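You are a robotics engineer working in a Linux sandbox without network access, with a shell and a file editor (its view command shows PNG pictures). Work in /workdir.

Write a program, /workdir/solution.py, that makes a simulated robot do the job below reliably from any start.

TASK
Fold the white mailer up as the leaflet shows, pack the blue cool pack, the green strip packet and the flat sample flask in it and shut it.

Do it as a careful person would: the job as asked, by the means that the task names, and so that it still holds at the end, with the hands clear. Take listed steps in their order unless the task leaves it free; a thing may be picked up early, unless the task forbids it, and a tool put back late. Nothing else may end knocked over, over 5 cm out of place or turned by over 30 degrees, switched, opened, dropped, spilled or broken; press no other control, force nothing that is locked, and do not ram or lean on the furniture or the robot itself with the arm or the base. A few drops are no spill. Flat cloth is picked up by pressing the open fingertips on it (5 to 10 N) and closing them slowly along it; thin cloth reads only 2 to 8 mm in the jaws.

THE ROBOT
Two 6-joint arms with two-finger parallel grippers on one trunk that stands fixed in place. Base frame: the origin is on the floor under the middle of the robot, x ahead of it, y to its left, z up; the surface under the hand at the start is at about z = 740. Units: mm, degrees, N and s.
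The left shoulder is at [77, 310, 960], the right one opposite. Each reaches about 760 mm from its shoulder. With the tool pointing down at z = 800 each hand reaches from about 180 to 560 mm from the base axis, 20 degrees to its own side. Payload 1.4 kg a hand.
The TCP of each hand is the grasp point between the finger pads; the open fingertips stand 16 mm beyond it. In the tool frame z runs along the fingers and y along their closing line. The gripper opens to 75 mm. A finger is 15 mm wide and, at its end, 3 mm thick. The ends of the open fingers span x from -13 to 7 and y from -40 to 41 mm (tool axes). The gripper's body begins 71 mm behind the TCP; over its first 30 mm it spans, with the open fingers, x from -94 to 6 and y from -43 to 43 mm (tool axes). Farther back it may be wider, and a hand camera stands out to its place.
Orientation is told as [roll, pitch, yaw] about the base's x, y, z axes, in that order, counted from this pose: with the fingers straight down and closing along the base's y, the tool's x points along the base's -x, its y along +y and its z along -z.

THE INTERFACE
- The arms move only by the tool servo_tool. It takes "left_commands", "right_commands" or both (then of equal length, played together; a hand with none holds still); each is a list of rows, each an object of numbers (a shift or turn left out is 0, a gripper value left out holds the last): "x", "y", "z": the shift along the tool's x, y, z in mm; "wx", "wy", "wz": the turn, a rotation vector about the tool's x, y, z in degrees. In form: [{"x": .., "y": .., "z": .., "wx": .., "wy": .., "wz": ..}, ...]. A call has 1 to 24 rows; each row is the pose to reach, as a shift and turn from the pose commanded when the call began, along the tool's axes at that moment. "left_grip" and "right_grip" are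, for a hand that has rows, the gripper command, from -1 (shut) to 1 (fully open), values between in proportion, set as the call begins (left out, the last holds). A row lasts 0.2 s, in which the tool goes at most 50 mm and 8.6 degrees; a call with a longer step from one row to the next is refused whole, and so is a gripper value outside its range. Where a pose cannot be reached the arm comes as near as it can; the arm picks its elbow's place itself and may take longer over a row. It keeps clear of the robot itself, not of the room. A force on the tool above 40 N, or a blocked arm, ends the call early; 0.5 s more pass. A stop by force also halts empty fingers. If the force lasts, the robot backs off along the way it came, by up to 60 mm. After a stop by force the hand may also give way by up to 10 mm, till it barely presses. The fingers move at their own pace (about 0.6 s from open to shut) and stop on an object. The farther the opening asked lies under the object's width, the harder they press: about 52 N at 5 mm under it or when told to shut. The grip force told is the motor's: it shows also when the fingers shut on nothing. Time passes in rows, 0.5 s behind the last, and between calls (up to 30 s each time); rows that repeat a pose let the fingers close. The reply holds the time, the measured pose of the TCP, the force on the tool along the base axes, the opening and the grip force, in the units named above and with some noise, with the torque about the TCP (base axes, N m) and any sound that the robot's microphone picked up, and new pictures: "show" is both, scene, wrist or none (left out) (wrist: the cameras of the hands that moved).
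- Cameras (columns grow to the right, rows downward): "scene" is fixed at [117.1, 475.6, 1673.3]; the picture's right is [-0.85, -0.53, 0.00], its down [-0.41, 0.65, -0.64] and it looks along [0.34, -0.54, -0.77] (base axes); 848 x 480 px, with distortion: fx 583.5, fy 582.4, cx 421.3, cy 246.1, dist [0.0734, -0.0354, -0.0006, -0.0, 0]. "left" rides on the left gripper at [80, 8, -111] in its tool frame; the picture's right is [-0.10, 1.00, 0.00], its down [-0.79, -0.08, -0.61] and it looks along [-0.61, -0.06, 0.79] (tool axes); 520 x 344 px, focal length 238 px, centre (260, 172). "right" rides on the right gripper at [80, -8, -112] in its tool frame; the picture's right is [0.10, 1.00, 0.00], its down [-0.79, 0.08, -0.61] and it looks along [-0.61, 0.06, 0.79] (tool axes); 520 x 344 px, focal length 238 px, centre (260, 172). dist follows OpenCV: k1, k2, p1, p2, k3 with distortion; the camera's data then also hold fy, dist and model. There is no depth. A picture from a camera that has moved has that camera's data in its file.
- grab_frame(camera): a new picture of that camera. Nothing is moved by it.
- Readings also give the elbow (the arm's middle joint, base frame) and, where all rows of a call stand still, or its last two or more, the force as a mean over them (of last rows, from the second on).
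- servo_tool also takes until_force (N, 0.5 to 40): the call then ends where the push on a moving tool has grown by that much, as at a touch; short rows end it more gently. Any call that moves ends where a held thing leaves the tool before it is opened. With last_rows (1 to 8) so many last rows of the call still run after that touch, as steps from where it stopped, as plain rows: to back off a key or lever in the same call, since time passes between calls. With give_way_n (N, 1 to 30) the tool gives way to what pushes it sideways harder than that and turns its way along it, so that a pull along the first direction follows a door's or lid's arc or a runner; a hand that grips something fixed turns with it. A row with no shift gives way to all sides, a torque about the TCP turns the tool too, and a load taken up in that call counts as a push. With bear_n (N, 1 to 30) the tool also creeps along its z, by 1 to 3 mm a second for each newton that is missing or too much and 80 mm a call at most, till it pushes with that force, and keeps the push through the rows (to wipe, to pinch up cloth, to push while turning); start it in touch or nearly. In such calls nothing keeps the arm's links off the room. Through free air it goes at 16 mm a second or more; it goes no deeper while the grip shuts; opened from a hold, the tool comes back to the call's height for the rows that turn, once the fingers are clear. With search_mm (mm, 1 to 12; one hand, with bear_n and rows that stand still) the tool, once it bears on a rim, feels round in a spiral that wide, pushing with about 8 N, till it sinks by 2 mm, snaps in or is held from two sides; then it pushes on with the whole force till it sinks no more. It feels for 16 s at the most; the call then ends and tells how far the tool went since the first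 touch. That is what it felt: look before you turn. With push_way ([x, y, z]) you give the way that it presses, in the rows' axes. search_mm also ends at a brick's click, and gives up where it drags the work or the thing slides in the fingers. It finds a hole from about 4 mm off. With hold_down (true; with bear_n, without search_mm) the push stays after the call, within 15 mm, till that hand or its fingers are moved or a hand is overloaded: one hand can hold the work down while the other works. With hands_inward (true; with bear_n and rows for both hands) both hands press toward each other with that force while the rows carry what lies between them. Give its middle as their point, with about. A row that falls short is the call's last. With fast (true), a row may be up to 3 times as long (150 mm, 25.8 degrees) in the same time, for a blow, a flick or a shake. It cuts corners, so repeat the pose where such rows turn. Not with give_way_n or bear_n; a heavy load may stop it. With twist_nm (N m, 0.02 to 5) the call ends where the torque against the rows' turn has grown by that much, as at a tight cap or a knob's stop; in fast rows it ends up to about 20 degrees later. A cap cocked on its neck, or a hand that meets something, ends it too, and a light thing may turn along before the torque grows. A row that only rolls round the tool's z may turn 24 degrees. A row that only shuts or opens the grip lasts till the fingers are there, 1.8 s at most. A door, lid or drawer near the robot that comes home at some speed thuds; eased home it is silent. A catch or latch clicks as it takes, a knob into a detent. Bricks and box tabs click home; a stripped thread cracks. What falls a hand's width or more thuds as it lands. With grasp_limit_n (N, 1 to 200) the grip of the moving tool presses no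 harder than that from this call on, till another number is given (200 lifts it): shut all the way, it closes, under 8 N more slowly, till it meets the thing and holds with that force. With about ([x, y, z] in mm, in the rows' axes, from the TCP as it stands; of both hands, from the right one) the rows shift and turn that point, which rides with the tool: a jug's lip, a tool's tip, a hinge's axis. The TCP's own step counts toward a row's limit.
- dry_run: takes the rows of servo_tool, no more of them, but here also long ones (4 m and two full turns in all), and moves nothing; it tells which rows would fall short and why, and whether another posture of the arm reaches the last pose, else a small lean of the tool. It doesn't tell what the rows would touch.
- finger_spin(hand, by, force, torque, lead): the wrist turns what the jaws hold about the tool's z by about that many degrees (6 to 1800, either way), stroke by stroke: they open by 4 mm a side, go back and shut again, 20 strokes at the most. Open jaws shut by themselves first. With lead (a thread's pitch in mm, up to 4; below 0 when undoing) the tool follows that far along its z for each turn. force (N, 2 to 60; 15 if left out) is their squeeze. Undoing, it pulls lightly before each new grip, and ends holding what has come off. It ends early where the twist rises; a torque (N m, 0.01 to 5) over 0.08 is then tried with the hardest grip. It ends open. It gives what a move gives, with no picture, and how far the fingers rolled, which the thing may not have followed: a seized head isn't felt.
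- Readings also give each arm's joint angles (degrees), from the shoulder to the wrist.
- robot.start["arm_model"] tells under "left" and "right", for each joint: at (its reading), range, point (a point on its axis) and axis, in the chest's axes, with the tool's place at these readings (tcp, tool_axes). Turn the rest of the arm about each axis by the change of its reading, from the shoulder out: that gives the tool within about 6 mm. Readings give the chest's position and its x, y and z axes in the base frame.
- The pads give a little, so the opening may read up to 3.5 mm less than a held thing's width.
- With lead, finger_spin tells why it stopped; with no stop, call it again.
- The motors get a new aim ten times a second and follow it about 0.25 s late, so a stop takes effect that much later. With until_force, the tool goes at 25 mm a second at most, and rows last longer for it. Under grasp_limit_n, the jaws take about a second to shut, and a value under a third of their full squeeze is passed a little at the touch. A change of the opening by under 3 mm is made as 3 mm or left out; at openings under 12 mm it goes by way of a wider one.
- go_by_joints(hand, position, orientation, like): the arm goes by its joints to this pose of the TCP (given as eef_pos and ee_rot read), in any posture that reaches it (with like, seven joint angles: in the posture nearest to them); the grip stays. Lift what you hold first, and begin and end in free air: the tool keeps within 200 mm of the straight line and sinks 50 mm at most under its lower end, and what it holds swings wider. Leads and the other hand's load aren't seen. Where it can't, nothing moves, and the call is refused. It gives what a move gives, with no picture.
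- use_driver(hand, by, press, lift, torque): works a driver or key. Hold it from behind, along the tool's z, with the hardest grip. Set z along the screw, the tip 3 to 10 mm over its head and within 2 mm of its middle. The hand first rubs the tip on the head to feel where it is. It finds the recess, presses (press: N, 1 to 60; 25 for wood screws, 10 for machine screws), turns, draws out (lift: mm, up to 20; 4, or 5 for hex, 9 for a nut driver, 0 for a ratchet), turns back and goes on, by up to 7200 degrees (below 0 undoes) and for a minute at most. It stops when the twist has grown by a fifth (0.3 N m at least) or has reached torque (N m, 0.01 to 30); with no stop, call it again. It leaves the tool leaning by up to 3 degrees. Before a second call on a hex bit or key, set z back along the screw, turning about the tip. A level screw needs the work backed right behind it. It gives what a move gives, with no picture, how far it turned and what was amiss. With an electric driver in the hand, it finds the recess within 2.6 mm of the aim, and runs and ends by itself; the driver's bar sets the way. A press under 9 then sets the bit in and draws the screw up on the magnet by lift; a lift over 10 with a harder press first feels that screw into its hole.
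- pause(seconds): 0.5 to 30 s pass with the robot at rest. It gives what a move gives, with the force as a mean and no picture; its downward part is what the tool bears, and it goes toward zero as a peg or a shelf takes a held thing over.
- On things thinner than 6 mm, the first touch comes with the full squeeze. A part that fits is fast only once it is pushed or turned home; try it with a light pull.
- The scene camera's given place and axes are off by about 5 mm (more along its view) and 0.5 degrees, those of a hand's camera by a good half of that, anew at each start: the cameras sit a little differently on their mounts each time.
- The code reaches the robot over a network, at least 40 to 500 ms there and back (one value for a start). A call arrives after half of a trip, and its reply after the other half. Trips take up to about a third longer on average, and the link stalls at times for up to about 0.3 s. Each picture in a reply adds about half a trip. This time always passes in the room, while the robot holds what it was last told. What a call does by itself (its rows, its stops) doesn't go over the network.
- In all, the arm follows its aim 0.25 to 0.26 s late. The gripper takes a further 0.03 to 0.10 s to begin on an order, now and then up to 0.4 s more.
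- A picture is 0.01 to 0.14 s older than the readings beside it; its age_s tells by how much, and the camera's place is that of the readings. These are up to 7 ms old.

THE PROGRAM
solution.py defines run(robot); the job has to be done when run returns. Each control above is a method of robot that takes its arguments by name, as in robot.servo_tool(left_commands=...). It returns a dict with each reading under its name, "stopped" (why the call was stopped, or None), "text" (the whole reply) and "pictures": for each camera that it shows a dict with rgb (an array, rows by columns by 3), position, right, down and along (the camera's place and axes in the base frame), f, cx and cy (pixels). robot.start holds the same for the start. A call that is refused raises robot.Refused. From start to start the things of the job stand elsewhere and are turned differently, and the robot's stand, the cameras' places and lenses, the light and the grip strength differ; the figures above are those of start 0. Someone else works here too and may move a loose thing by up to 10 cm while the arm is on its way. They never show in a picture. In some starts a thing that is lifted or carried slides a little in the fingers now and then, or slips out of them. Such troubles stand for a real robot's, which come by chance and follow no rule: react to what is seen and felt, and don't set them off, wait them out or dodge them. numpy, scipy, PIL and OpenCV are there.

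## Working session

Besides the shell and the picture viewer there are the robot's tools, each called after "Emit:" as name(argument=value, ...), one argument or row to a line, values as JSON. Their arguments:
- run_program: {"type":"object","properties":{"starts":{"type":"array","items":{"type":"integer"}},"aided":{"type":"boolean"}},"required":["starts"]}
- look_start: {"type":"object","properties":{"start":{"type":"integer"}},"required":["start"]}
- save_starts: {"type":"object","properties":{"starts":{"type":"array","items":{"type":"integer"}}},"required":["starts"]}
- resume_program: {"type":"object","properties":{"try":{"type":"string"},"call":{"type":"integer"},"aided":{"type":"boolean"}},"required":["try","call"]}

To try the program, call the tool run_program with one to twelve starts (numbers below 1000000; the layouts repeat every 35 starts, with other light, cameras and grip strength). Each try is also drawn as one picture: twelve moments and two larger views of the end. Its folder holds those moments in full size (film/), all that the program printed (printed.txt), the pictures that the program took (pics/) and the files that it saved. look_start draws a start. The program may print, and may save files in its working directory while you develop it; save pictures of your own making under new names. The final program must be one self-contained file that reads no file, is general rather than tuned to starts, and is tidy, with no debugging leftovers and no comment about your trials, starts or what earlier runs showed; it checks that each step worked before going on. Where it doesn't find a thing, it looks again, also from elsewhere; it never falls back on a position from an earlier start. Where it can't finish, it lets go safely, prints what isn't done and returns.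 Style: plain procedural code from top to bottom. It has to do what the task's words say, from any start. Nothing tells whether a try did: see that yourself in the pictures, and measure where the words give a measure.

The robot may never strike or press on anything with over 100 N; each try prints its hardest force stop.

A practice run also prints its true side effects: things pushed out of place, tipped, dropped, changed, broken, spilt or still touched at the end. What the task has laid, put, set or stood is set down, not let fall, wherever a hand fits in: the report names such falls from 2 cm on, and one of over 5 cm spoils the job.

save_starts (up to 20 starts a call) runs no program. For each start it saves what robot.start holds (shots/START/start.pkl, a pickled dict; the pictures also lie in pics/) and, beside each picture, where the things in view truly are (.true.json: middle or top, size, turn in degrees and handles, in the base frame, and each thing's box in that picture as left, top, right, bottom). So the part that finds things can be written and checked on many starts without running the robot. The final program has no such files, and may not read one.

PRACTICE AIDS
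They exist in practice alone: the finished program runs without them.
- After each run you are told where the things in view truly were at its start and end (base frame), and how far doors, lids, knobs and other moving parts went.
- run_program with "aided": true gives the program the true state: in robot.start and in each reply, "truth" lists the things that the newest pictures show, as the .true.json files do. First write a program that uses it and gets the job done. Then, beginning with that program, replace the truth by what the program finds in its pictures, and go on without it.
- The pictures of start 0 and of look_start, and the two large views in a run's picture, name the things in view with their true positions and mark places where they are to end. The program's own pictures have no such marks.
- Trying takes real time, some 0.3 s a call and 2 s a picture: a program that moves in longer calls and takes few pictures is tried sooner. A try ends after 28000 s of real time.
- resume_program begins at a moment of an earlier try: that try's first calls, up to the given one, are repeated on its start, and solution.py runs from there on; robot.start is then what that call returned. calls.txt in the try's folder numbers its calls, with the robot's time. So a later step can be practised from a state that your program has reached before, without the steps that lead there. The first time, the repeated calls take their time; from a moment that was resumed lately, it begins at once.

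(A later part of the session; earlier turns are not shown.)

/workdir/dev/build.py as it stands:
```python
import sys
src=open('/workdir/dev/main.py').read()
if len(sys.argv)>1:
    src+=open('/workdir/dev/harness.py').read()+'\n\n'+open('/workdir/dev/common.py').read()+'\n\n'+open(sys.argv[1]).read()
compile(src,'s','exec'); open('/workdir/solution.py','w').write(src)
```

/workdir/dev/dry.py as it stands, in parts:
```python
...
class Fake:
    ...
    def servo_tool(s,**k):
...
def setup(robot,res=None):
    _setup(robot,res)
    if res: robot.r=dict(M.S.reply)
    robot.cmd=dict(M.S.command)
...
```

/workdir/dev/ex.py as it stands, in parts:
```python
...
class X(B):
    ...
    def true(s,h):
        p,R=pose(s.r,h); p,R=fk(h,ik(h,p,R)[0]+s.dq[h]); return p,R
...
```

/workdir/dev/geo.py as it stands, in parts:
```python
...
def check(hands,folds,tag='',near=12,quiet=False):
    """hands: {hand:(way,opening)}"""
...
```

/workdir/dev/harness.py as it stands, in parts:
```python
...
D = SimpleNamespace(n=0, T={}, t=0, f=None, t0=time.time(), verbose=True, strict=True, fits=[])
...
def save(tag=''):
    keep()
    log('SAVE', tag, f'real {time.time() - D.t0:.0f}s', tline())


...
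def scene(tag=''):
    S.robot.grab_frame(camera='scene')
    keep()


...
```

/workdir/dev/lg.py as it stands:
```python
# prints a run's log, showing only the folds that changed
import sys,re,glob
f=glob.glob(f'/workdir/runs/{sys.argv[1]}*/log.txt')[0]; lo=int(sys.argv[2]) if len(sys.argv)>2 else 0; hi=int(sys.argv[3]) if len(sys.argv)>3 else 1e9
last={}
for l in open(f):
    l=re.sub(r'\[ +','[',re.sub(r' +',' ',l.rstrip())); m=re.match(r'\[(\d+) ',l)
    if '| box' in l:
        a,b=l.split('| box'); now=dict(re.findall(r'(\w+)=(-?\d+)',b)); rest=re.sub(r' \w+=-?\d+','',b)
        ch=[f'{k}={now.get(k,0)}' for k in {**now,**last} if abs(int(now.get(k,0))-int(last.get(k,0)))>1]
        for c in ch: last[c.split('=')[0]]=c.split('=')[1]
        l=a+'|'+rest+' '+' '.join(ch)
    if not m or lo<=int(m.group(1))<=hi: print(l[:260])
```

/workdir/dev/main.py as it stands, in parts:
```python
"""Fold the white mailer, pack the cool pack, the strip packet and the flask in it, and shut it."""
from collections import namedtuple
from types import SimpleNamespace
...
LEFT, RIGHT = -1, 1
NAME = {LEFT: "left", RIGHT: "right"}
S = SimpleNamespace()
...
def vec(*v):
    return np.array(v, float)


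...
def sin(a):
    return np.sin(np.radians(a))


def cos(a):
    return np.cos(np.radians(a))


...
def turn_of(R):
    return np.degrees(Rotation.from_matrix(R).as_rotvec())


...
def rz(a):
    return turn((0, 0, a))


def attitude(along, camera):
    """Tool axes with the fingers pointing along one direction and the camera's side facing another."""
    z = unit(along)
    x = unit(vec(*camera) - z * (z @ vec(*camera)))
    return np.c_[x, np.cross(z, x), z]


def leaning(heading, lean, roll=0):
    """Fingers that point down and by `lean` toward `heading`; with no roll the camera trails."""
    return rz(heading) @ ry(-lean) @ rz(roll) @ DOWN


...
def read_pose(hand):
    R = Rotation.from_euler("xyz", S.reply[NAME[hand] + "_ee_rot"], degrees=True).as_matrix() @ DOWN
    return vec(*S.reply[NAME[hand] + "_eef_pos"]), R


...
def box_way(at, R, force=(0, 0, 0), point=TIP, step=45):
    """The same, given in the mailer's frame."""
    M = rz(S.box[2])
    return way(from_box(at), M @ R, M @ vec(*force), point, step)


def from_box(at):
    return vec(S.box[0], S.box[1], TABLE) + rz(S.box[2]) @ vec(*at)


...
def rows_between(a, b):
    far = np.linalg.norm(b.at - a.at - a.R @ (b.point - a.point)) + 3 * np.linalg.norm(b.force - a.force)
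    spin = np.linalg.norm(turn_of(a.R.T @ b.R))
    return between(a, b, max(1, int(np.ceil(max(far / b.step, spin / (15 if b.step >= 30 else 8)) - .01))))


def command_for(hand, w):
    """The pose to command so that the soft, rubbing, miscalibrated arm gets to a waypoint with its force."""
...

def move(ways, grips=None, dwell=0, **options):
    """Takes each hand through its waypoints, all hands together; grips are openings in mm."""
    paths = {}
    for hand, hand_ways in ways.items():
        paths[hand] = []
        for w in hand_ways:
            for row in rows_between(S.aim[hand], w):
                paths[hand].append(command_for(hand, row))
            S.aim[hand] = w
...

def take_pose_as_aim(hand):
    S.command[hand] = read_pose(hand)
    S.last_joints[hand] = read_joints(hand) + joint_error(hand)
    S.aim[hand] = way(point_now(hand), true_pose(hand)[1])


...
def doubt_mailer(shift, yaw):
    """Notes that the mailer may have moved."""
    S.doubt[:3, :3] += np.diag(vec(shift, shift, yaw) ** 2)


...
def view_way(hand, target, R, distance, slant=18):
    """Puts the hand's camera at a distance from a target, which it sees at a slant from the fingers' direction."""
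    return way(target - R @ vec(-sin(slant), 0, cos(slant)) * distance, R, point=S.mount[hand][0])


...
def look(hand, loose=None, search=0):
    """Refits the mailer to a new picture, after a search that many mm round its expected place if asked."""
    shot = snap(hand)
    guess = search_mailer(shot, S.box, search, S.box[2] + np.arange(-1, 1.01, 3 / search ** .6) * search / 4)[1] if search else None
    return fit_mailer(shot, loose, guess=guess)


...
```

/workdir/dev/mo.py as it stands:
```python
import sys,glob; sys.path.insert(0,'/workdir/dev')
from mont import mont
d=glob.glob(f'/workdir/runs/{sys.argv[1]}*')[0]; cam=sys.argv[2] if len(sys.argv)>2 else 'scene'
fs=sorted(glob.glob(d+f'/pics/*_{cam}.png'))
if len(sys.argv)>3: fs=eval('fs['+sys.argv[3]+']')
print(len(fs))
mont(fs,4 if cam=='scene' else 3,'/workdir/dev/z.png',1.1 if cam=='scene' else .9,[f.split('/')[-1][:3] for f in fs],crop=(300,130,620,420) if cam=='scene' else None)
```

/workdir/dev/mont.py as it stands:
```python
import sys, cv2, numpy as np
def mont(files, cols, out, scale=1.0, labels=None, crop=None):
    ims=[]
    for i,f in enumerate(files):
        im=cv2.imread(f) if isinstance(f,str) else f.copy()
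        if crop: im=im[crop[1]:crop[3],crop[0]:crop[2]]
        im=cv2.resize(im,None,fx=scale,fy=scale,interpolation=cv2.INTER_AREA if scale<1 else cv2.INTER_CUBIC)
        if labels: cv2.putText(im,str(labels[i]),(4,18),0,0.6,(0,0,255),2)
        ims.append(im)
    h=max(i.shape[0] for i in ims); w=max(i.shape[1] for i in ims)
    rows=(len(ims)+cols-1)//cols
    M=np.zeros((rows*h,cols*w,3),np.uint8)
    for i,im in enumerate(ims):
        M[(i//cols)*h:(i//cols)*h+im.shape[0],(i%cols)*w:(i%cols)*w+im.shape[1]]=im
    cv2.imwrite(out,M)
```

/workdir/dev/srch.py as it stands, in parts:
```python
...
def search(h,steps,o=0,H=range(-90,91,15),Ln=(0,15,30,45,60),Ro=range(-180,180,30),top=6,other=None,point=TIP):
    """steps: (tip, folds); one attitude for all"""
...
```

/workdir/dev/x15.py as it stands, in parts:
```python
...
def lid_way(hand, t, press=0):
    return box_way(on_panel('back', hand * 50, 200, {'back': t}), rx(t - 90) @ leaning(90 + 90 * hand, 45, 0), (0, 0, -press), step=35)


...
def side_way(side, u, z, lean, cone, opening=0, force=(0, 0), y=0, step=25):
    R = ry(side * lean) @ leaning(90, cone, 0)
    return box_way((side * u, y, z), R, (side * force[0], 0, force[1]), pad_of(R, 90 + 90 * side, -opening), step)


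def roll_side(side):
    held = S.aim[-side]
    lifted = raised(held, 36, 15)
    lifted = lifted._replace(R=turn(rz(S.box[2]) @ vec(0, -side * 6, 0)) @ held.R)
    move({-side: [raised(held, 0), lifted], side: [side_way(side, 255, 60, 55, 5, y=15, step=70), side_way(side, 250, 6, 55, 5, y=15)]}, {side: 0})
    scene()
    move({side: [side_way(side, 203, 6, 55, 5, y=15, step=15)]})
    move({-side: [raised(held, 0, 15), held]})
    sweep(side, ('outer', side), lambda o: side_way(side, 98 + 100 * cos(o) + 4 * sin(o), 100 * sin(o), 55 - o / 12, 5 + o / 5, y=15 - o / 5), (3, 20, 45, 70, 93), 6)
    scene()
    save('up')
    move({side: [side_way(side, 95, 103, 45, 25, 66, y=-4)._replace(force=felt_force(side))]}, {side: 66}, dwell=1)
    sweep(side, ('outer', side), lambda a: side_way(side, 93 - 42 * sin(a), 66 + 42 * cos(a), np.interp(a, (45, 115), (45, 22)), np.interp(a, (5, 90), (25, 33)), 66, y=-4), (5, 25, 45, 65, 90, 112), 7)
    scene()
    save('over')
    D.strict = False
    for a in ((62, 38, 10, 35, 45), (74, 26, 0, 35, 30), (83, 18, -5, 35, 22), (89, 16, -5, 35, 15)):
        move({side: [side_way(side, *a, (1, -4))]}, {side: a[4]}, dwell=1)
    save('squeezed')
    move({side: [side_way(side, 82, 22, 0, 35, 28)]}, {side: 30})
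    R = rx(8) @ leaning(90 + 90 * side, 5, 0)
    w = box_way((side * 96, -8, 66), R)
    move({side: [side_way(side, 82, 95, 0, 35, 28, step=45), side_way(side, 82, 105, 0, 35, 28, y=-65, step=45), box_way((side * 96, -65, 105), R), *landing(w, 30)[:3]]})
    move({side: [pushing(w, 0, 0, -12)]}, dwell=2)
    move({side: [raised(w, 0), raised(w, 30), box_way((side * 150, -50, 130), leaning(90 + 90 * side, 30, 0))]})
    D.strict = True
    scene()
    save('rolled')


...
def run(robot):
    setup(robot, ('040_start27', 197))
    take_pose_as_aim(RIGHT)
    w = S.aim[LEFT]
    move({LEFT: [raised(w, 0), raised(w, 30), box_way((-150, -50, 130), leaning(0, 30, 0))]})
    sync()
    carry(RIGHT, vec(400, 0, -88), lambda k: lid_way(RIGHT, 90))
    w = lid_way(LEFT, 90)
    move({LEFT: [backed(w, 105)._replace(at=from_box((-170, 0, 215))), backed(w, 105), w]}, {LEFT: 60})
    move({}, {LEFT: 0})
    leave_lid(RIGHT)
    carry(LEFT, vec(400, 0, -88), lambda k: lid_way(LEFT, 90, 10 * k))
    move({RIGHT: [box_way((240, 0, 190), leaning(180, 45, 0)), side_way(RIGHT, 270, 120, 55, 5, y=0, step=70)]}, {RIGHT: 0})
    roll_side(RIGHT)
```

View /workdir/dev/z.png

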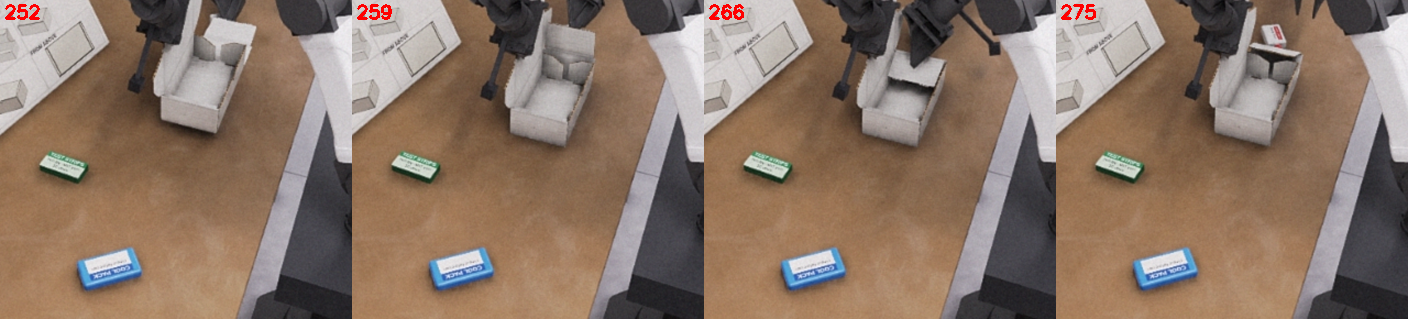

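```bash
cd /workdir/dev; python lg.py 037 178 200 | cut -c1-170; echo; python lg.py 038 180 195 | cut -c1-170; sed -n '/def run/,$p' x13.py; grep -n "squeezed" -B8 -A8 ../runs/038*/solution.py 2>/dev/null | head -60
```

```text
[178 250s] L aim[-80 -4 49] tip[-80 -8 48] f[1 1 -3] w66 | 401 0 -94 lT=82 lI=12
[179 251s] L aim[-84 -4 37] tip[-84 -9 35] f[0 1 -3] w66 | 401 0 -94 lT=92 lI=19
[180 251s] SAVE over real 355s box 401 0 -94 F=85 B=87 Lid=3 lfe=93 lbe=100 lO=91 lT=92 lI=19 rfe=89 rbe=98
[181 252s] L aim[-84 -4 34] tip[-89 -12 27] f[-1 0 -3] w45 | 401 0 -93 F=86 lfe=90 lT=98 lI=43
[182 253s] L aim[-88 -4 27] tip[-93 -15 16] f[-1 0 -2] w29 | 401 0 -93 lI=62
[183 255s] L aim[-94 -4 22] tip[-100 -14 17] f[0 2 -5] w12 | 402 0 -94 STOP stopped in row 1 (left hand): the held thing left the tool; the commanded pose i Lid=4 lT=69 l

[183 254s] L aim[-91 2 21] tip[-94 -12 16] f[-1 3 -5] w28 | 403 1 -94 F=86 B=87 Lid=4 lfe=93 lbe=94 lO=90 lT=92 lI=69 rfe=89 rbe=98
[183 254s] {('outer', -1): 90.5, ('top', -1): 92.1, ('inner', -1): 69.0} 13.1
[184 256s] L aim[-94 2 18] tip[-101 -8 17] f[0 2 -5] w22 | 405 1 -95 STOP stopped in row 2 (left hand): the held thing left the tool; the commanded pose i lT=71 lI=101
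[184 256s] {('outer', -1): 90.5, ('top', -1): 71.1, ('inner', -1): 101.1} 6.1
[185 257s] L aim[-96 2 16] tip[-105 -7 10] f[0 1 -4] w21 | 407 -1 -95 STOP stopped in row 2 (left hand): the held thing left the tool; the commanded pose i lfe=90 lbe=90 
[185 257s] {('outer', -1): 89.9, ('top', -1): 69.3, ('inner', -1): 109.4} 0.1
[186 258s] L aim[-98 2 14] tip[-104 -7 8] f[0 1 -6] w18 | 407 -2 -96 lT=72
[186 258s] {('outer', -1): 90.4, ('top', -1): 71.9, ('inner', -1): 108.2} 7.4
[187 259s] L aim[-97 2 13] tip[-102 -7 6] f[-1 1 -9] w17 | 407 -2 -96 
[187 259s] {('outer', -1): 90.4, ('top', -1): 72.0, ('inner', -1): 108.1} 15.6
[191 261s] L aim[-95 -4 26] tip[-97 -9 21] f[0 0 1] w29 | 407 -2 -95 lT=75 lI=104
[192 262s] L aim[-95 -4 116] tip[-95 -5 115] f[0 0 0] w29 | 407 -2 -95 
[193 262s] SAVE rolled real 136s box 407 -2 -95 F=86 B=87 Lid=3 lfe=90 lbe=90 lO=90 lT=75 lI=104 rfe=89 rbe=98
def run(robot):
    setup(robot, ('038_start27', 193))
    D.strict = False
    side = LEFT
    sync()
    R = rx(8) @ leaning(90 + 90 * side, 5, 0)
    w = box_way((side * 95, -8, 66), R)
    move({side: [raised(S.aim[side], 0)._replace(at=from_box((side * 95, -70, 115))), box_way((side * 95, -70, 115), R)]})
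    move({side: landing(w, 40)[:3]}, {side: 30})
    for f in (6, 12, 18, 24):
        move({side: [pushing(w, 0, 0, -f)]}, dwell=1)
        log({k: v for k, v in tfolds().items() if k[1] == LEFT and k[0] in ('outer', 'top', 'inner')})
    move({side: [raised(w, 0), raised(w, 40), box_way((side * 200, -30, 150), leaning(90 + 90 * side, 30, 0))]})
    log({k: v for k, v in tfolds().items() if k[1] == LEFT and k[0] in ('outer', 'top', 'inner')})
    save('pressed')
    for t in (80, 76, 90, 100, 90):
        move({RIGHT: [lid_way(RIGHT, t, 10)]})
964-    sweep(side, ('outer', side), lambda a: side_way(side, 93 - 42 * sin(a), 66 + 42 * cos(a), np.interp(a, (45, 115), (45, 22)), np.interp(a, (5, 90), (25, 33)), 66, y=-4), (5, 25, 45, 65, 90, 112), 7)
965-    scene()
966-    save('over')
967-    for a in ((62, 38, 10, 35, 45), (74, 28, 4, 35, 29), (88, 22, 0, 35, 13)):
968-        move({side: [side_way(side, *a, (1, -4), y=-4)]}, {side: a[4]})
969-    scene()
970-    move({side: [side_way(side, 89, 18, 0, 35, 12, (0, -16), y=-4)]}, dwell=2)
971-    move({side: [side_way(side, 90, 18, 0, 35, 9, (0, -16), y=-4)]}, {side: 0}, dwell=2)
972:    save('squeezed')
973-    move({side: [side_way(side, 80, 26, 0, 35, 30, y=-4)]}, {side: 30})
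974-    move({side: [raised(S.aim[side], 90), box_way((side * 200, -30, 150), leaning(90 + 90 * side, 30, 0))]})
975-    scene()
976-    save('rolled')
977-
978-
979-def carry(hand, goal, way_of):
980-    ways = []
```

```bash
cd /workdir/dev; python - <<'E'
s=open('x15.py').read()
s=s.replace("""    for a in ((62, 38, 10, 35, 45), (74, 26, 0, 35, 30), (83, 18, -5, 35, 22), (89, 16, -5, 35, 15)):
        move({side: [side_way(side, *a, (1, -4))]}, {side: a[4]}, dwell=1)
    save('squeezed')
    move({side: [side_way(side, 82, 22, 0, 35, 28)]}, {side: 30})
""","""    for a in ((62, 38, 10, 35, 45), (74, 26, 0, 35, 32), (83, 20, -8, 35, 24)):
        move({side: [side_way(side, *a, (1, -3))]}, {side: a[4]})
    move({side: [side_way(side, 90, 16, -8, 35, 17, (1, -5))]}, {side: 0}, grasp_limit_n=10, dwell=4)
    move({side: [side_way(side, 90, 8, -8, 35, 17, (1, -12), step=10)]}, dwell=1)
    save('squeezed')
    move({side: [side_way(side, 82, 16, 0, 35, 28)]}, {side: 30}, grasp_limit_n=200)
""")
s=s.replace("""    move({RIGHT: [box_way((240, 0, 190), leaning(180, 45, 0)), side_way(RIGHT, 270, 120, 55, 5, y=0, step=70)]}, {RIGHT: 0})
""","""    move({RIGHT: [box_way((240, 0, 190), leaning(180, 45, 0)), view_way(RIGHT, from_box((110, -10, 20)), rz(S.box[2]) @ leaning(150, 40, 0), 270)]}, {RIGHT: 0}, dwell=1)
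    doubt_mailer(10, 3)
    look(RIGHT)
    move({RIGHT: [side_way(RIGHT, 270, 120, 55, 5, y=0, step=70)]})
""")
open('x15.py','w').write(s)
E
python build.py x15.py && python dry.py
```

```text
call 226 {'right': (5, 1, array([ 38.,  37., 128.,   8., 116.,  27.]))} gap (999,)
call 227 {'right': (-2, 3, array([ 37.,  41., 130.,   8., 115.,  27.]))} gap (999,)
call 228 {'right': (5, 1, array([ 36.,  36., 131.,   4., 112.,  27.]))} gap (999,)
call 229 {'right': (3, 4, array([ 44.,   9., 133.,  23., 113.,  36.]))} gap (36, 12, 'f-')
sim time 41.5 calls 232
```

Emit:
resume_program(
  try="043_start27",
  call=197,
  aided=true,
)

```text
start 27: the program ran to its end; ended at 308 s after 36 calls; force stops 0; side effects: kit box lid is still touched; kit box flap is still touched; picture: runs/044_start27/film.png
truly, at the start (base frame, mm): white mailer middle [361.0, 37.0, 741.0], turned -91.0 degrees; blue cool pack middle [421.0, 439.0, 748.0], turned 39.0 degrees; white mailer inside top [365.0, 37.0, 743.0], turned -91.0 degrees; green strip packet middle [592.0, 240.0, 748.0], turned -155.0 degrees; flat sample flask middle [461.0, -242.0, 750.0], turned 96.0 degrees; white mailer left inner wall middle [364.0, 236.0, 741.0], turned to 0.0 degrees (shut 90.0, open 0.0); white mailer right outer wall middle [359.0, -93.0, 741.0], turned to -0.0 degrees (shut 90.0, open 0.0); white mailer right front ear middle [275.0, -80.0, 741.0], turned to -0.0 degrees (shut 90.0, open 0.0); white mailer right wall top middle [359.0, -128.0, 741.0], turned to 0.0 degrees (shut 90.0, open 0.0); white mailer left wall top middle [363.0, 202.0, 741.0], turned to 0.0 degrees (shut 90.0, open 0.0); white mailer right inner wall middle [358.0, -162.0, 741.0], turned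 to 0.0 degrees (shut 90.0, open 0.0); white mailer left outer wall middle [363.0, 167.0, 741.0], turned to -0.0 degrees (shut 90.0, open 0.0); white mailer right back ear middle [443.0, -83.0, 741.0], turned to 0.0 degrees (shut 90.0, open 0.0); white mailer front wall middle [276.0, 38.0, 741.0], turned to 0.0 degrees (shut 90.0, open 0.0); white mailer left front ear middle [278.0, 157.0, 741.0], turned to -0.0 degrees (shut 90.0, open 0.0); white mailer left back ear middle [447.0, 155.0, 741.0], turned to 0.0 degrees (shut 90.0, open 0.0)
truly, at the end (base frame, mm): white mailer middle [400.0, 1.0, 742.0], turned -90.0 degrees; blue cool pack middle [421.0, 439.0, 748.0], turned 39.0 degrees; white mailer inside top [404.0, 1.0, 743.0], turned -90.0 degrees; green strip packet middle [585.0, 261.0, 748.0], turned 176.0 degrees; flat sample flask middle [434.0, -232.0, 750.0], turned 124.0 degrees; white mailer lid middle [455.0, 1.0, 857.0], turned to 0.3 degrees (shut 90.0, open 0.0); white mailer tuck flap middle [455.0, 1.0, 937.0], turned to 0.1 degrees (shut 90.0, open 0.0); white mailer left lid wing middle [454.0, 111.0, 857.0], turned to 0.2 degrees (shut 90.0, open 0.0); white mailer right inner wall middle [400.0, -111.0, 813.0], turned to 44.7 degrees (shut 90.0, open 0.0); white mailer right wall top middle [400.0, -138.0, 793.0], turned to 53.5 degrees (shut 90.0, open 0.0); white mailer right lid wing middle [455.0, -109.0, 857.0], turned to 0.6 degrees (shut 90.0, open 0.0); white mailer left wall top middle [400.0, 96.0, 805.0], turned to 88.9 degrees (shut 90.0, open 0.0); white mailer right front ear middle [368.0, -94.0, 772.0], turned to 89.1 degrees (shut 90.0, open 0.0); white mailer right outer wall middle [400.0, -118.0, 766.0], turned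 to 49.5 degrees (shut 90.0, open 0.0); white mailer back wall middle [454.0, 1.0, 773.0], turned to 89.4 degrees (shut 90.0, open 0.0); white mailer left back ear middle [430.0, 96.0, 772.0], turned to 89.5 degrees (shut 90.0, open 0.0)
truly, parts that move: white mailer left inner wall turns from 90 (shut) to 0 (open) degrees: 0 at the start, 0 to 103.8 on the way, 90.5 at the end; white mailer right outer wall turns from 90 (shut) to 0 (open) degrees: -0 at the start, -0 to 90.5 on the way, 49.5 at the end; white mailer right front ear turns from 90 (shut) to 0 (open) degrees: -0 at the start, -0 to 94.2 on the way, 89.1 at the end; white mailer right wall top turns from 90 (shut) to 0 (open) degrees: 0 at the start, 0 to 98.2 on the way, 53.5 at the end; white mailer left wall top turns from 90 (shut) to 0 (open) degrees: 0 at the start, 0 to 90 on the way, 88.9 at the end; white mailer right inner wall turns from 90 (shut) to 0 (open) degrees: 0 at the start, 0 to 87.6 on the way, 44.7 at the end; white mailer left outer wall turns from 90 (shut) to 0 (open) degrees: -0 at the start, -0 to 89.7 on the way, 89.5 at the end; white mailer right back ear turns from 90 (shut) to 0 (open) degrees: 0 at the start, 0 to 98.3 on the way, 89.1 at the end
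```

```bash
cd /workdir/dev; python lg.py 044 204; python mo.py 044 right
```

```text
[204 276s] L aim[-50 54 147] tip[-51 55 141] f[0 -1 -8] w2 | 407 3 -90 Lid=2
[205 278s] R aim[186 -65 117] tip[186 -65 118] f[0 0 0] w0 | 407 3 -90 
[206 278s] FIT R 122 dbox [-2.7 9.3 1.3] err [-2.7 9.3 1.3] dtcp [2.3 0.5 1.1] wob [0. -0.1 1.9 0.1 -0.6 -0.1]
[207 280s] R aim[270 0 120] tip[270 0 120] f[0 0 0] w0 | 407 3 -90 
[208 282s] L aim[-38 49 183] tip[-42 46 174] f[0 0 2] w2 R aim[250 15 6] tip[247 16 18] f[0 0 -3] w0 | 397 -11 -90 tilt5 B=90 Lid=0
[210 283s] R aim[203 15 6] tip[200 18 17] f[0 0 -3] w0 | 399 -9 -90 tilt5 rO=3
[211 284s] L aim[-38 49 147] tip[-41 45 140] f[0 0 -9] w2 | 400 2 -90 rO=13 rT=7 rI=6
[212 285s] R aim[193 11 34] tip[200 11 20] f[0 -1 1] w0 | 400 2 -90 
[213 286s] R aim[172 6 71] tip[172 5 69] f[0 -1 2] w0 | 400 2 -90 rO=40
[214 287s] R aim[136 1 94] tip[133 0 95] f[0 -1 1] w0 | 400 2 -90 rO=66
[215 288s] R aim[97 -4 100] tip[94 -5 102] f[0 0 1] w0 | 400 2 -90 rO=89
[216 288s] SAVE up real 126s box 400 2 -90 F=88 B=90 lfe=90 lbe=90 lO=90 lT=89 lI=90 rfe=89 rbe=98 rO=89 rT=6 rI=6
[217 290s] R aim[118 -4 80] tip[116 -3 83] f[0 0 0] w66 | 400 2 -90 
[218 290s] R aim[99 -4 81] tip[103 -2 79] f[-1 0 0] w66 | 400 2 -90 rT=17 rI=13
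[219 291s] R aim[87 -4 72] tip[88 -3 72] f[-2 0 0] w66 | 400 2 -90 rT=37
[220 292s] R aim[81 -4 63] tip[80 -4 63] f[-1 0 -1] w66 | 400 2 -90 rT=57
[221 293s] R aim[80 -4 49] tip[77 -4 52] f[-1 0 -2] w66 | 400 2 -90 rT=77
[222 294s] R aim[84 -4 37] tip[82 -4 39] f[0 1 -2] w67 | 400 2 -90 rT=98
[223 294s] SAVE over real 149s box 400 2 -90 F=88 B=90 lfe=90 lbe=90 lO=90 lT=89 lI=90 rfe=89 rbe=98 rO=89 rT=98 rI=12
[224 295s] R aim[84 0 34] tip[86 -5 30] f[1 0 -3] w45 | 400 2 -90 rbe=93 rI=43
[225 296s] R aim[90 0 26] tip[89 -5 21] f[2 0 -2] w32 | 400 2 -90 rbe=90 rI=63
[226 297s] R aim[95 0 22] tip[86 -5 22] f[2 1 -4] w26 | 400 1 -90 rfe=92 rbe=92 rT=90 rI=72
[227 299s] R aim[98 0 17] tip[89 -4 20] f[2 2 -7] w26 | 400 1 -90 rfe=94 rbe=95 rT=88 rI=74
[228 300s] R aim[98 0 9] tip[91 -2 5] f[2 0 -10] w25 | 400 1 -90 rT=79 rI=88
[228 300s] SAVE squeezed real 180s box 400 1 -90 F=88 B=90 lfe=90 lbe=90 lO=90 lT=89 lI=90 rfe=94 rbe=94 rO=90 rT=79 rI=88
[229 302s] R aim[96 0 16] tip[90 0 14] f[1 -1 2] w30 | 400 1 -90 tilt1 rfe=89 rbe=89 rT=83 rI=83
[230 305s] R aim[96 -8 65] tip[96 -11 67] f[0 1 -1] w30 | 400 1 -90 rO=50 rT=65 rI=54
[231 306s] R aim[96 -8 66] tip[96 -12 65] f[0 1 -12] w30 | 400 1 -90 
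[232 308s] R aim[150 -50 130] tip[152 -50 126] f[0 0 1] w30 | 400 1 -90 rT=54 rI=45
[233 308s] SAVE rolled real 214s box 400 1 -90 F=88 B=89 lfe=90 lbe=90 lO=90 lT=89 lI=90 rfe=89 rbe=89 rO=50 rT=54 rI=45
1
```

View /workdir/dev/z.png

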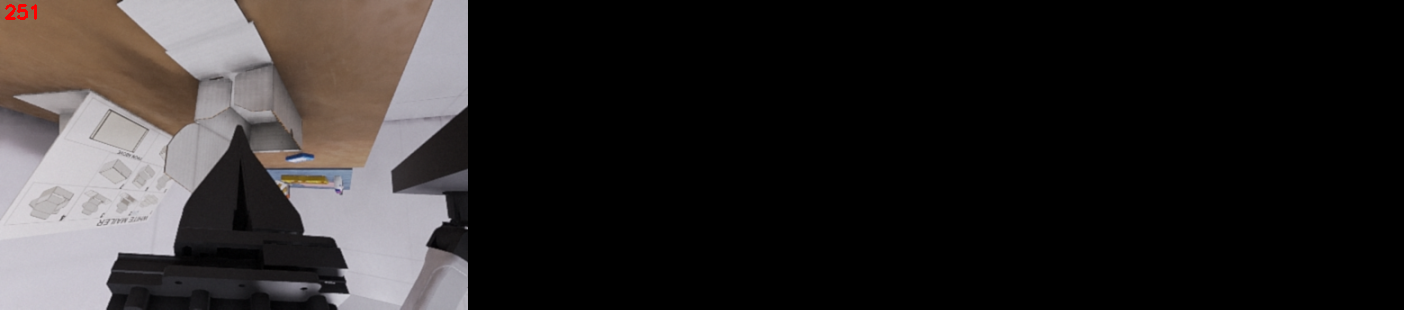

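```bash
cd /workdir/dev; python - <<'E'
s=open('main.py').read()
a=s.index("def move(ways"); b=s.index("def take_pose_as_aim")
s=s[:a]+'''def servo(paths, grips, options):
    """Plays up to 24 commanded poses for each hand."""
    call = dict(options)
    for hand, path in paths.items():
        p0, R0 = S.command[hand]
        rows = []
        for p, R in path:
            if np.linalg.norm(p - S.command[hand][0]) > 48 or np.linalg.norm(turn_of(S.command[hand][1].T @ R)) > 8.4:
                call["fast"] = True
            rows.append(dict(zip(("x", "y", "z", "wx", "wy", "wz"), map(float, (*R0.T @ (p - p0), *turn_of(R0.T @ R))))))
            S.command[hand] = p, R
        call[NAME[hand] + "_commands"] = rows
        if hand in grips:
            call[NAME[hand] + "_grip"] = float(np.clip(grips[hand] / 37.5 - 1, -1, 1))
    S.reply = S.robot.servo_tool(**call)
    S.heard += S.reply["text"]
    return S.reply["stopped"] or ("out of reach" if "out of reach" in S.reply["text"] else "")


def move(ways, grips=None, dwell=0, loaded=False, **options):
    """Takes each hand through its waypoints, all hands together; grips are openings in mm.
    Card that gives way in the jaws stops the robot as a lost load does: unless loaded, the move then goes on."""
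    grips, paths = grips or {}, {}
    for hand, hand_ways in ways.items():
        paths[hand] = [S.command[hand]]
        for w in hand_ways:
            paths[hand] += [command_for(hand, row) for row in rows_between(S.aim[hand], w)]
            S.aim[hand] = w
    for hand in grips:
        paths.setdefault(hand, [S.command[hand]])
    count = max(2, max(len(path) for path in paths.values()) + dwell)
    first, stops = 1, 0
    while first < count:
        rows = range(first, min(first + 24, count))
        stop = servo({hand: [path[min(k, len(path) - 1)] for k in rows] for hand, path in paths.items()}, grips, options)
        if not stop:
            first += 24
        elif "left the tool" in stop and not loaded and stops < 4:
            stops += 1
            first = max(0, first + int(re.search(r"row (\\d+)", stop + " row 1").group(1)) - 2)
            for hand in NAME:
                paths.setdefault(hand, [S.command[hand]])
                S.command[hand] = read_pose(hand)
        else:
            for hand in NAME:
                take_pose_as_aim(hand)
            return False
    return True


'''+s[b:]
s=s.replace('from collections import namedtuple','import re\nfrom collections import namedtuple')
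open('main.py','w').write(s)
s=open('x15.py').read()
a=s.index("    for a in ((62, 38"); b=s.index("    save('squeezed')")
s=s[:a]+"""    for a in ((62, 38, 10, 35, 45), (74, 26, 0, 35, 32)):
        move({side: [side_way(side, *a, (1, -3))]}, {side: a[4]})
    move({side: [side_way(side, 80, 16, -7, 35, 28)]}, {side: 26})
    move({side: [side_way(side, 89, 16, -7, 35, 15)]}, {side: 13}, dwell=3)
    move({side: [side_way(side, 89, 16, -7, 35, 15, (0, -5))]}, {side: 0}, grasp_limit_n=7, dwell=1)
    move({side: [side_way(side, 90, 6, -7, 35, 17, (0, -12), step=10)]}, dwell=1)
"""+s[b:]
s=s.replace("""    doubt_mailer(10, 3)
    look(RIGHT)
""","""    doubt_mailer(10, 3)
    look(RIGHT)
    move({LEFT: [lid_way(LEFT, 90, 10)]})
""").replace("    D.strict = False\n","").replace("    D.strict = True\n","")
s=s.replace("""    setup(robot, ('040_start27', 197))
    take_pose_as_aim(RIGHT)
""","""    setup(robot, ('044_start27', 223))
    side = RIGHT
    roll_in(side)
    return
""").replace("""    save('over')
""","""    save('over')
    roll_in(side)


def roll_in(side):
""")
open('x15.py','w').write(s)
E
python build.py x15.py && python dry.py
```

```text
sim time 14.8 calls 234
```

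Emit:
resume_program(
  try="044_start27",
  call=223,
  aided=true,
)

```text
start 27: the program ran to its end; ended at 311 s after 13 calls; force stops 0; side effects: kit box lid is still touched; kit box flap is still touched; picture: runs/045_start27/film.png
truly, at the start (base frame, mm): white mailer middle [361.0, 37.0, 741.0], turned -91.0 degrees; blue cool pack middle [421.0, 439.0, 748.0], turned 39.0 degrees; white mailer inside top [365.0, 37.0, 743.0], turned -91.0 degrees; green strip packet middle [592.0, 240.0, 748.0], turned -155.0 degrees; flat sample flask middle [461.0, -242.0, 750.0], turned 96.0 degrees; white mailer left inner wall middle [364.0, 236.0, 741.0], turned to 0.0 degrees (shut 90.0, open 0.0); white mailer right outer wall middle [359.0, -93.0, 741.0], turned to -0.0 degrees (shut 90.0, open 0.0); white mailer right front ear middle [275.0, -80.0, 741.0], turned to -0.0 degrees (shut 90.0, open 0.0); white mailer right wall top middle [359.0, -128.0, 741.0], turned to 0.0 degrees (shut 90.0, open 0.0); white mailer left wall top middle [363.0, 202.0, 741.0], turned to 0.0 degrees (shut 90.0, open 0.0); white mailer right inner wall middle [358.0, -162.0, 741.0], turned to 0.0 degrees (shut 90.0, open 0.0); white mailer left outer wall middle [363.0, 167.0, 741.0], turned to -0.0 degrees (shut 90.0, open 0.0); white mailer right back ear middle [443.0, -83.0, 741.0], turned to 0.0 degrees (shut 90.0, open 0.0); white mailer front wall middle [276.0, 38.0, 741.0], turned to 0.0 degrees (shut 90.0, open 0.0); white mailer left front ear middle [278.0, 157.0, 741.0], turned to -0.0 degrees (shut 90.0, open 0.0); white mailer left back ear middle [447.0, 155.0, 741.0], turned to 0.0 degrees (shut 90.0, open 0.0)
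truly, at the end (base frame, mm): white mailer middle [402.0, 2.0, 742.0], turned -89.0 degrees; blue cool pack middle [421.0, 439.0, 748.0], turned 39.0 degrees; white mailer inside top [406.0, 2.0, 743.0], turned -89.0 degrees; green strip packet middle [585.0, 261.0, 748.0], turned 176.0 degrees; flat sample flask middle [434.0, -232.0, 750.0], turned 124.0 degrees; white mailer lid middle [457.0, 3.0, 857.0], turned to 0.3 degrees (shut 90.0, open 0.0); white mailer tuck flap middle [457.0, 3.0, 937.0], turned to 0.1 degrees (shut 90.0, open 0.0); white mailer left lid wing middle [455.0, 113.0, 857.0], turned to 0.2 degrees (shut 90.0, open 0.0); white mailer right wall top middle [403.0, -93.0, 805.0], turned to 80.4 degrees (shut 90.0, open 0.0); white mailer left wall top middle [401.0, 98.0, 805.0], turned to 88.9 degrees (shut 90.0, open 0.0); white mailer right lid wing middle [457.0, -107.0, 857.0], turned to 0.6 degrees (shut 90.0, open 0.0); white mailer right front ear middle [372.0, -93.0, 772.0], turned to 89.5 degrees (shut 90.0, open 0.0); white mailer back wall middle [456.0, 3.0, 773.0], turned to 89.5 degrees (shut 90.0, open 0.0); white mailer left back ear middle [431.0, 98.0, 772.0], turned to 89.5 degrees (shut 90.0, open 0.0); white mailer right outer wall middle [403.0, -96.0, 773.0], turned to 89.6 degrees (shut 90.0, open 0.0); white mailer right inner wall middle [403.0, -89.0, 775.0], turned to 98.8 degrees (shut 90.0, open 0.0)
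truly, parts that move: white mailer left inner wall turns from 90 (shut) to 0 (open) degrees: 0 at the start, 0 to 103.8 on the way, 90.5 at the end; white mailer right outer wall turns from 90 (shut) to 0 (open) degrees: -0 at the start, -0 to 90.4 on the way, 89.6 at the end; white mailer right front ear turns from 90 (shut) to 0 (open) degrees: -0 at the start, -0 to 90.2 on the way, 89.5 at the end; white mailer right wall top turns from 90 (shut) to 0 (open) degrees: 0 at the start, 0 to 98.2 on the way, 80.4 at the end; white mailer left wall top turns from 90 (shut) to 0 (open) degrees: 0 at the start, 0 to 90 on the way, 88.9 at the end; white mailer right inner wall turns from 90 (shut) to 0 (open) degrees: 0 at the start, 0 to 110.7 on the way, 98.8 at the end; white mailer left outer wall turns from 90 (shut) to 0 (open) degrees: -0 at the start, -0 to 89.7 on the way, 89.6 at the end; white mailer right back ear turns from 90 (shut) to 0 (open) degrees: 0 at the start, 0 to 98.3 on the way, 89.5 at the end
```

```bash
cd /workdir/dev; python lg.py 045 204
```

```text
[224 295s] R aim[84 0 34] tip[86 -5 29] f[1 0 -2] w43 | 400 2 -90 F=88 B=90 lfe=90 lbe=90 lO=90 lT=89 lI=90 rfe=89 rbe=92 rO=89 rT=98 rI=45
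[225 296s] R aim[90 0 26] tip[89 -5 21] f[2 0 -2] w32 | 400 2 -90 rbe=90 rI=62
[226 298s] R aim[94 0 18] tip[90 0 20] f[0 0 -1] w27 | 401 2 -90 STOP stopped in row 1 (right hand): the held thing left the tool; the commanded pose rT=80 rI=85
[227 299s] L aim[-38 49 147] tip[-41 46 139] f[0 0 -9] w2 R aim[94 0 18] tip[90 -1 18] f[0 1 0] w25 | 401 2 -90 rI=87
[228 300s] R aim[96 0 17] tip[94 0 19] f[0 0 -1] w12 | 402 2 -89 STOP stopped in row 4 (right hand): the held thing left the tool; the commanded pose rT=69 rI=111
[229 301s] L aim[-38 49 147] tip[-42 47 140] f[0 0 -9] w2 R aim[96 0 17] tip[94 0 19] f[0 0 -1] w12 | 402 2 -89 
[230 302s] R aim[96 0 17] tip[94 -1 18] f[0 0 -6] w12 | 402 2 -89 
[231 304s] R aim[98 0 7] tip[96 -2 5] f[1 0 -11] w10 | 402 2 -89 heard: click, click rT=80 rI=100
[231 304s] SAVE squeezed real 183s box 402 2 -89 F=88 B=90 lfe=90 lbe=90 lO=90 lT=89 lI=90 rfe=90 rbe=90 rO=90 rT=80 rI=100
[232 305s] R aim[96 0 16] tip[97 -2 12] f[0 -1 2] w30 | 402 2 -89 
[233 308s] R aim[96 -8 65] tip[96 -9 68] f[0 0 -1] w30 | 402 2 -89 
[234 310s] R aim[96 -8 66] tip[96 -10 66] f[0 0 -12] w30 | 402 2 -89 
[235 311s] R aim[150 -50 130] tip[148 -50 130] f[0 0 0] w30 | 402 2 -89 
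[236 311s] SAVE rolled real 214s box 402 2 -89 F=89 B=90 lfe=90 lbe=90 lO=90 lT=89 lI=90 rfe=90 rbe=90 rO=90 rT=80 rI=99
```

```bash
cd /workdir/dev
cat > g10.py <<'E'
from srch import *
F0={'front':89,'back':90}
for s in (-1,1): F0.update({('front ear',s):90,('back ear',s):90,('outer',s):90,('top',s):90,('inner',s):90})
if __name__=='__main__':
  for yaw in (-90,):
    S.box=vec(400,0,yaw)
    for h in (LEFT,RIGHT):
        for cam in (0,180):
            for lean in (0,12):
                for z,o in ((6,60),(40,50)):
                    R=attitude((sin(lean)*-cos(cam),0,-cos(lean)),(cos(cam),sin(cam),0))
                    w=box_way((0,0,z),R)
                    check({h:(w,o)},F0,f'yaw{yaw} cam{cam} lean{lean} z{z}',near=25)
E
python g10.py; python - <<'E'
import json,glob
for s in (27,):
    for t in json.load(open(glob.glob(f'/workdir/shots/{s}/pics/*scene.true.json')[0])):
        if 'mailer ' not in t['name'] or 'inside' in t['name']: print(t)
E
```

```text
yaw-90 cam0 lean0 z6 | L m=-9 q=[ 37  47  89  43  90 127] f+/front=5 f+/Lfrontear=11 f+/Louter=8 f+/Ltop=7 f+/Linner=7 f-/back=4 f-/lid=0 f-/Lbackear=11 f-/Louter=8 f-/Ltop=7 f-/Linner=7 f-/Lwing=0 body/lid=10 body/flap=22 body/Ltop=25 body/Lwing=10 wrist/lid=0 wrist/flap=0
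yaw-90 cam0 lean0 z40 | L m=-9 q=[ 37  43  88  49  90 127] f+/front=23 f-/back=22 f-/lid=5 f-/Lwing=5 body/lid=10 body/flap=15 body/Lwing=10 wrist/lid=22 wrist/flap=0
yaw-90 cam0 lean12 z6 | L m=-14 q=[ 41  54  76  58  99 132] f+/front=4 f-/back=3 f-/lid=0 f-/Lwing=9 body/front=25 body/back=24 body/lid=10 body/flap=22 body/Lwing=21 wrist/lid=0 wrist/flap=0 wrist/Rwing=20
yaw-90 cam0 lean12 z40 | L m=-14 q=[ 41  50  74  64  99 132] f+/front=22 f-/back=21 f-/lid=5 f-/Lwing=10 body/lid=10 body/flap=10 body/Lwing=21 wrist/lid=16 wrist/flap=0
yaw-90 cam180 lean0 z6 | L m=25 f+/back=4 f+/lid=0 f+/Rbackear=11 f+/Router=8 f+/Rtop=7 f+/Rinner=7 f+/Rwing=0 f-/front=5 f-/Rfrontear=11 f-/Router=8 f-/Rtop=7 f-/Rinner=7 body/lid=10 body/flap=22 body/Rtop=25 body/Rwing=10 wrist/lid=0 wrist/flap=0 wrist/Rwing=0
yaw-90 cam180 lean0 z40 | L m=23 f+/back=22 f+/lid=5 f+/Rwing=5 f-/front=23 body/lid=10 body/flap=15 body/Rwing=10 wrist/lid=23 wrist/flap=0
yaw-90 cam180 lean12 z6 | L m=44 f+/back=3 f+/lid=0 f+/Rwing=9 f-/front=4 body/front=25 body/back=24 body/lid=10 body/flap=22 body/Rwing=21 wrist/lid=3 wrist/flap=0 wrist/Rwing=19
yaw-90 cam180 lean12 z40 | L m=41 f+/back=21 f+/lid=5 f+/Rwing=10 f-/front=22 body/lid=10 body/flap=10 body/Rwing=21 wrist/flap=0
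yaw-90 cam0 lean0 z6 | R m=25 f+/front=5 f+/Lfrontear=11 f+/Louter=8 f+/Ltop=7 f+/Linner=7 f-/back=4 f-/lid=0 f-/Lbackear=11 f-/Louter=8 f-/Ltop=7 f-/Linner=7 f-/Lwing=0 body/lid=10 body/flap=22 body/Ltop=25 body/Lwing=10 wrist/lid=0 wrist/flap=0 wrist/Lwing=0
yaw-90 cam0 lean0 z40 | R m=23 f+/front=23 f-/back=22 f-/lid=5 f-/Lwing=5 body/lid=10 body/flap=15 body/Lwing=10 wrist/lid=22 wrist/flap=0
yaw-90 cam0 lean12 z6 | R m=44 f+/front=4 f-/back=3 f-/lid=0 f-/Lwing=9 body/front=25 body/back=24 body/lid=10 body/flap=22 body/Lwing=21 wrist/lid=3 wrist/flap=0 wrist/Lwing=19
yaw-90 cam0 lean12 z40 | R m=41 f+/front=22 f-/back=21 f-/lid=5 f-/Lwing=10 body/lid=10 body/flap=10 body/Lwing=21 wrist/flap=0
yaw-90 cam180 lean0 z6 | R m=-9 q=[ 37  47  89  43  90 127] f+/back=4 f+/lid=0 f+/Rbackear=11 f+/Router=8 f+/Rtop=7 f+/Rinner=7 f+/Rwing=0 f-/front=5 f-/Rfrontear=11 f-/Router=8 f-/Rtop=7 f-/Rinner=7 body/lid=10 body/flap=22 body/Rtop=25 body/Rwing=10 wrist/lid=1 wrist/flap=0
yaw-90 cam180 lean0 z40 | R m=-9 q=[ 37  43  88  49  90 127] f+/back=22 f+/lid=5 f+/Rwing=5 f-/front=23 body/lid=10 body/flap=15 body/Rwing=10 wrist/lid=22 wrist/flap=0
yaw-90 cam180 lean12 z6 | R m=-14 q=[ 41  54  76  58  99 132] f+/back=3 f+/lid=0 f+/Rwing=9 f-/front=4 body/front=25 body/back=24 body/lid=10 body/flap=22 body/Rwing=21 wrist/lid=0 wrist/flap=0 wrist/Lwing=20
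yaw-90 cam180 lean12 z40 | R m=-14 q=[ 41  50  74  64  99 132] f+/back=21 f+/lid=5 f+/Rwing=10 f-/front=22 body/lid=10 body/flap=10 body/Rwing=21 wrist/lid=16 wrist/flap=0Traceback (most recent call last):
  File "<stdin>", line 4, in <module>
TypeError: string indices must be integers, not 'str'
```

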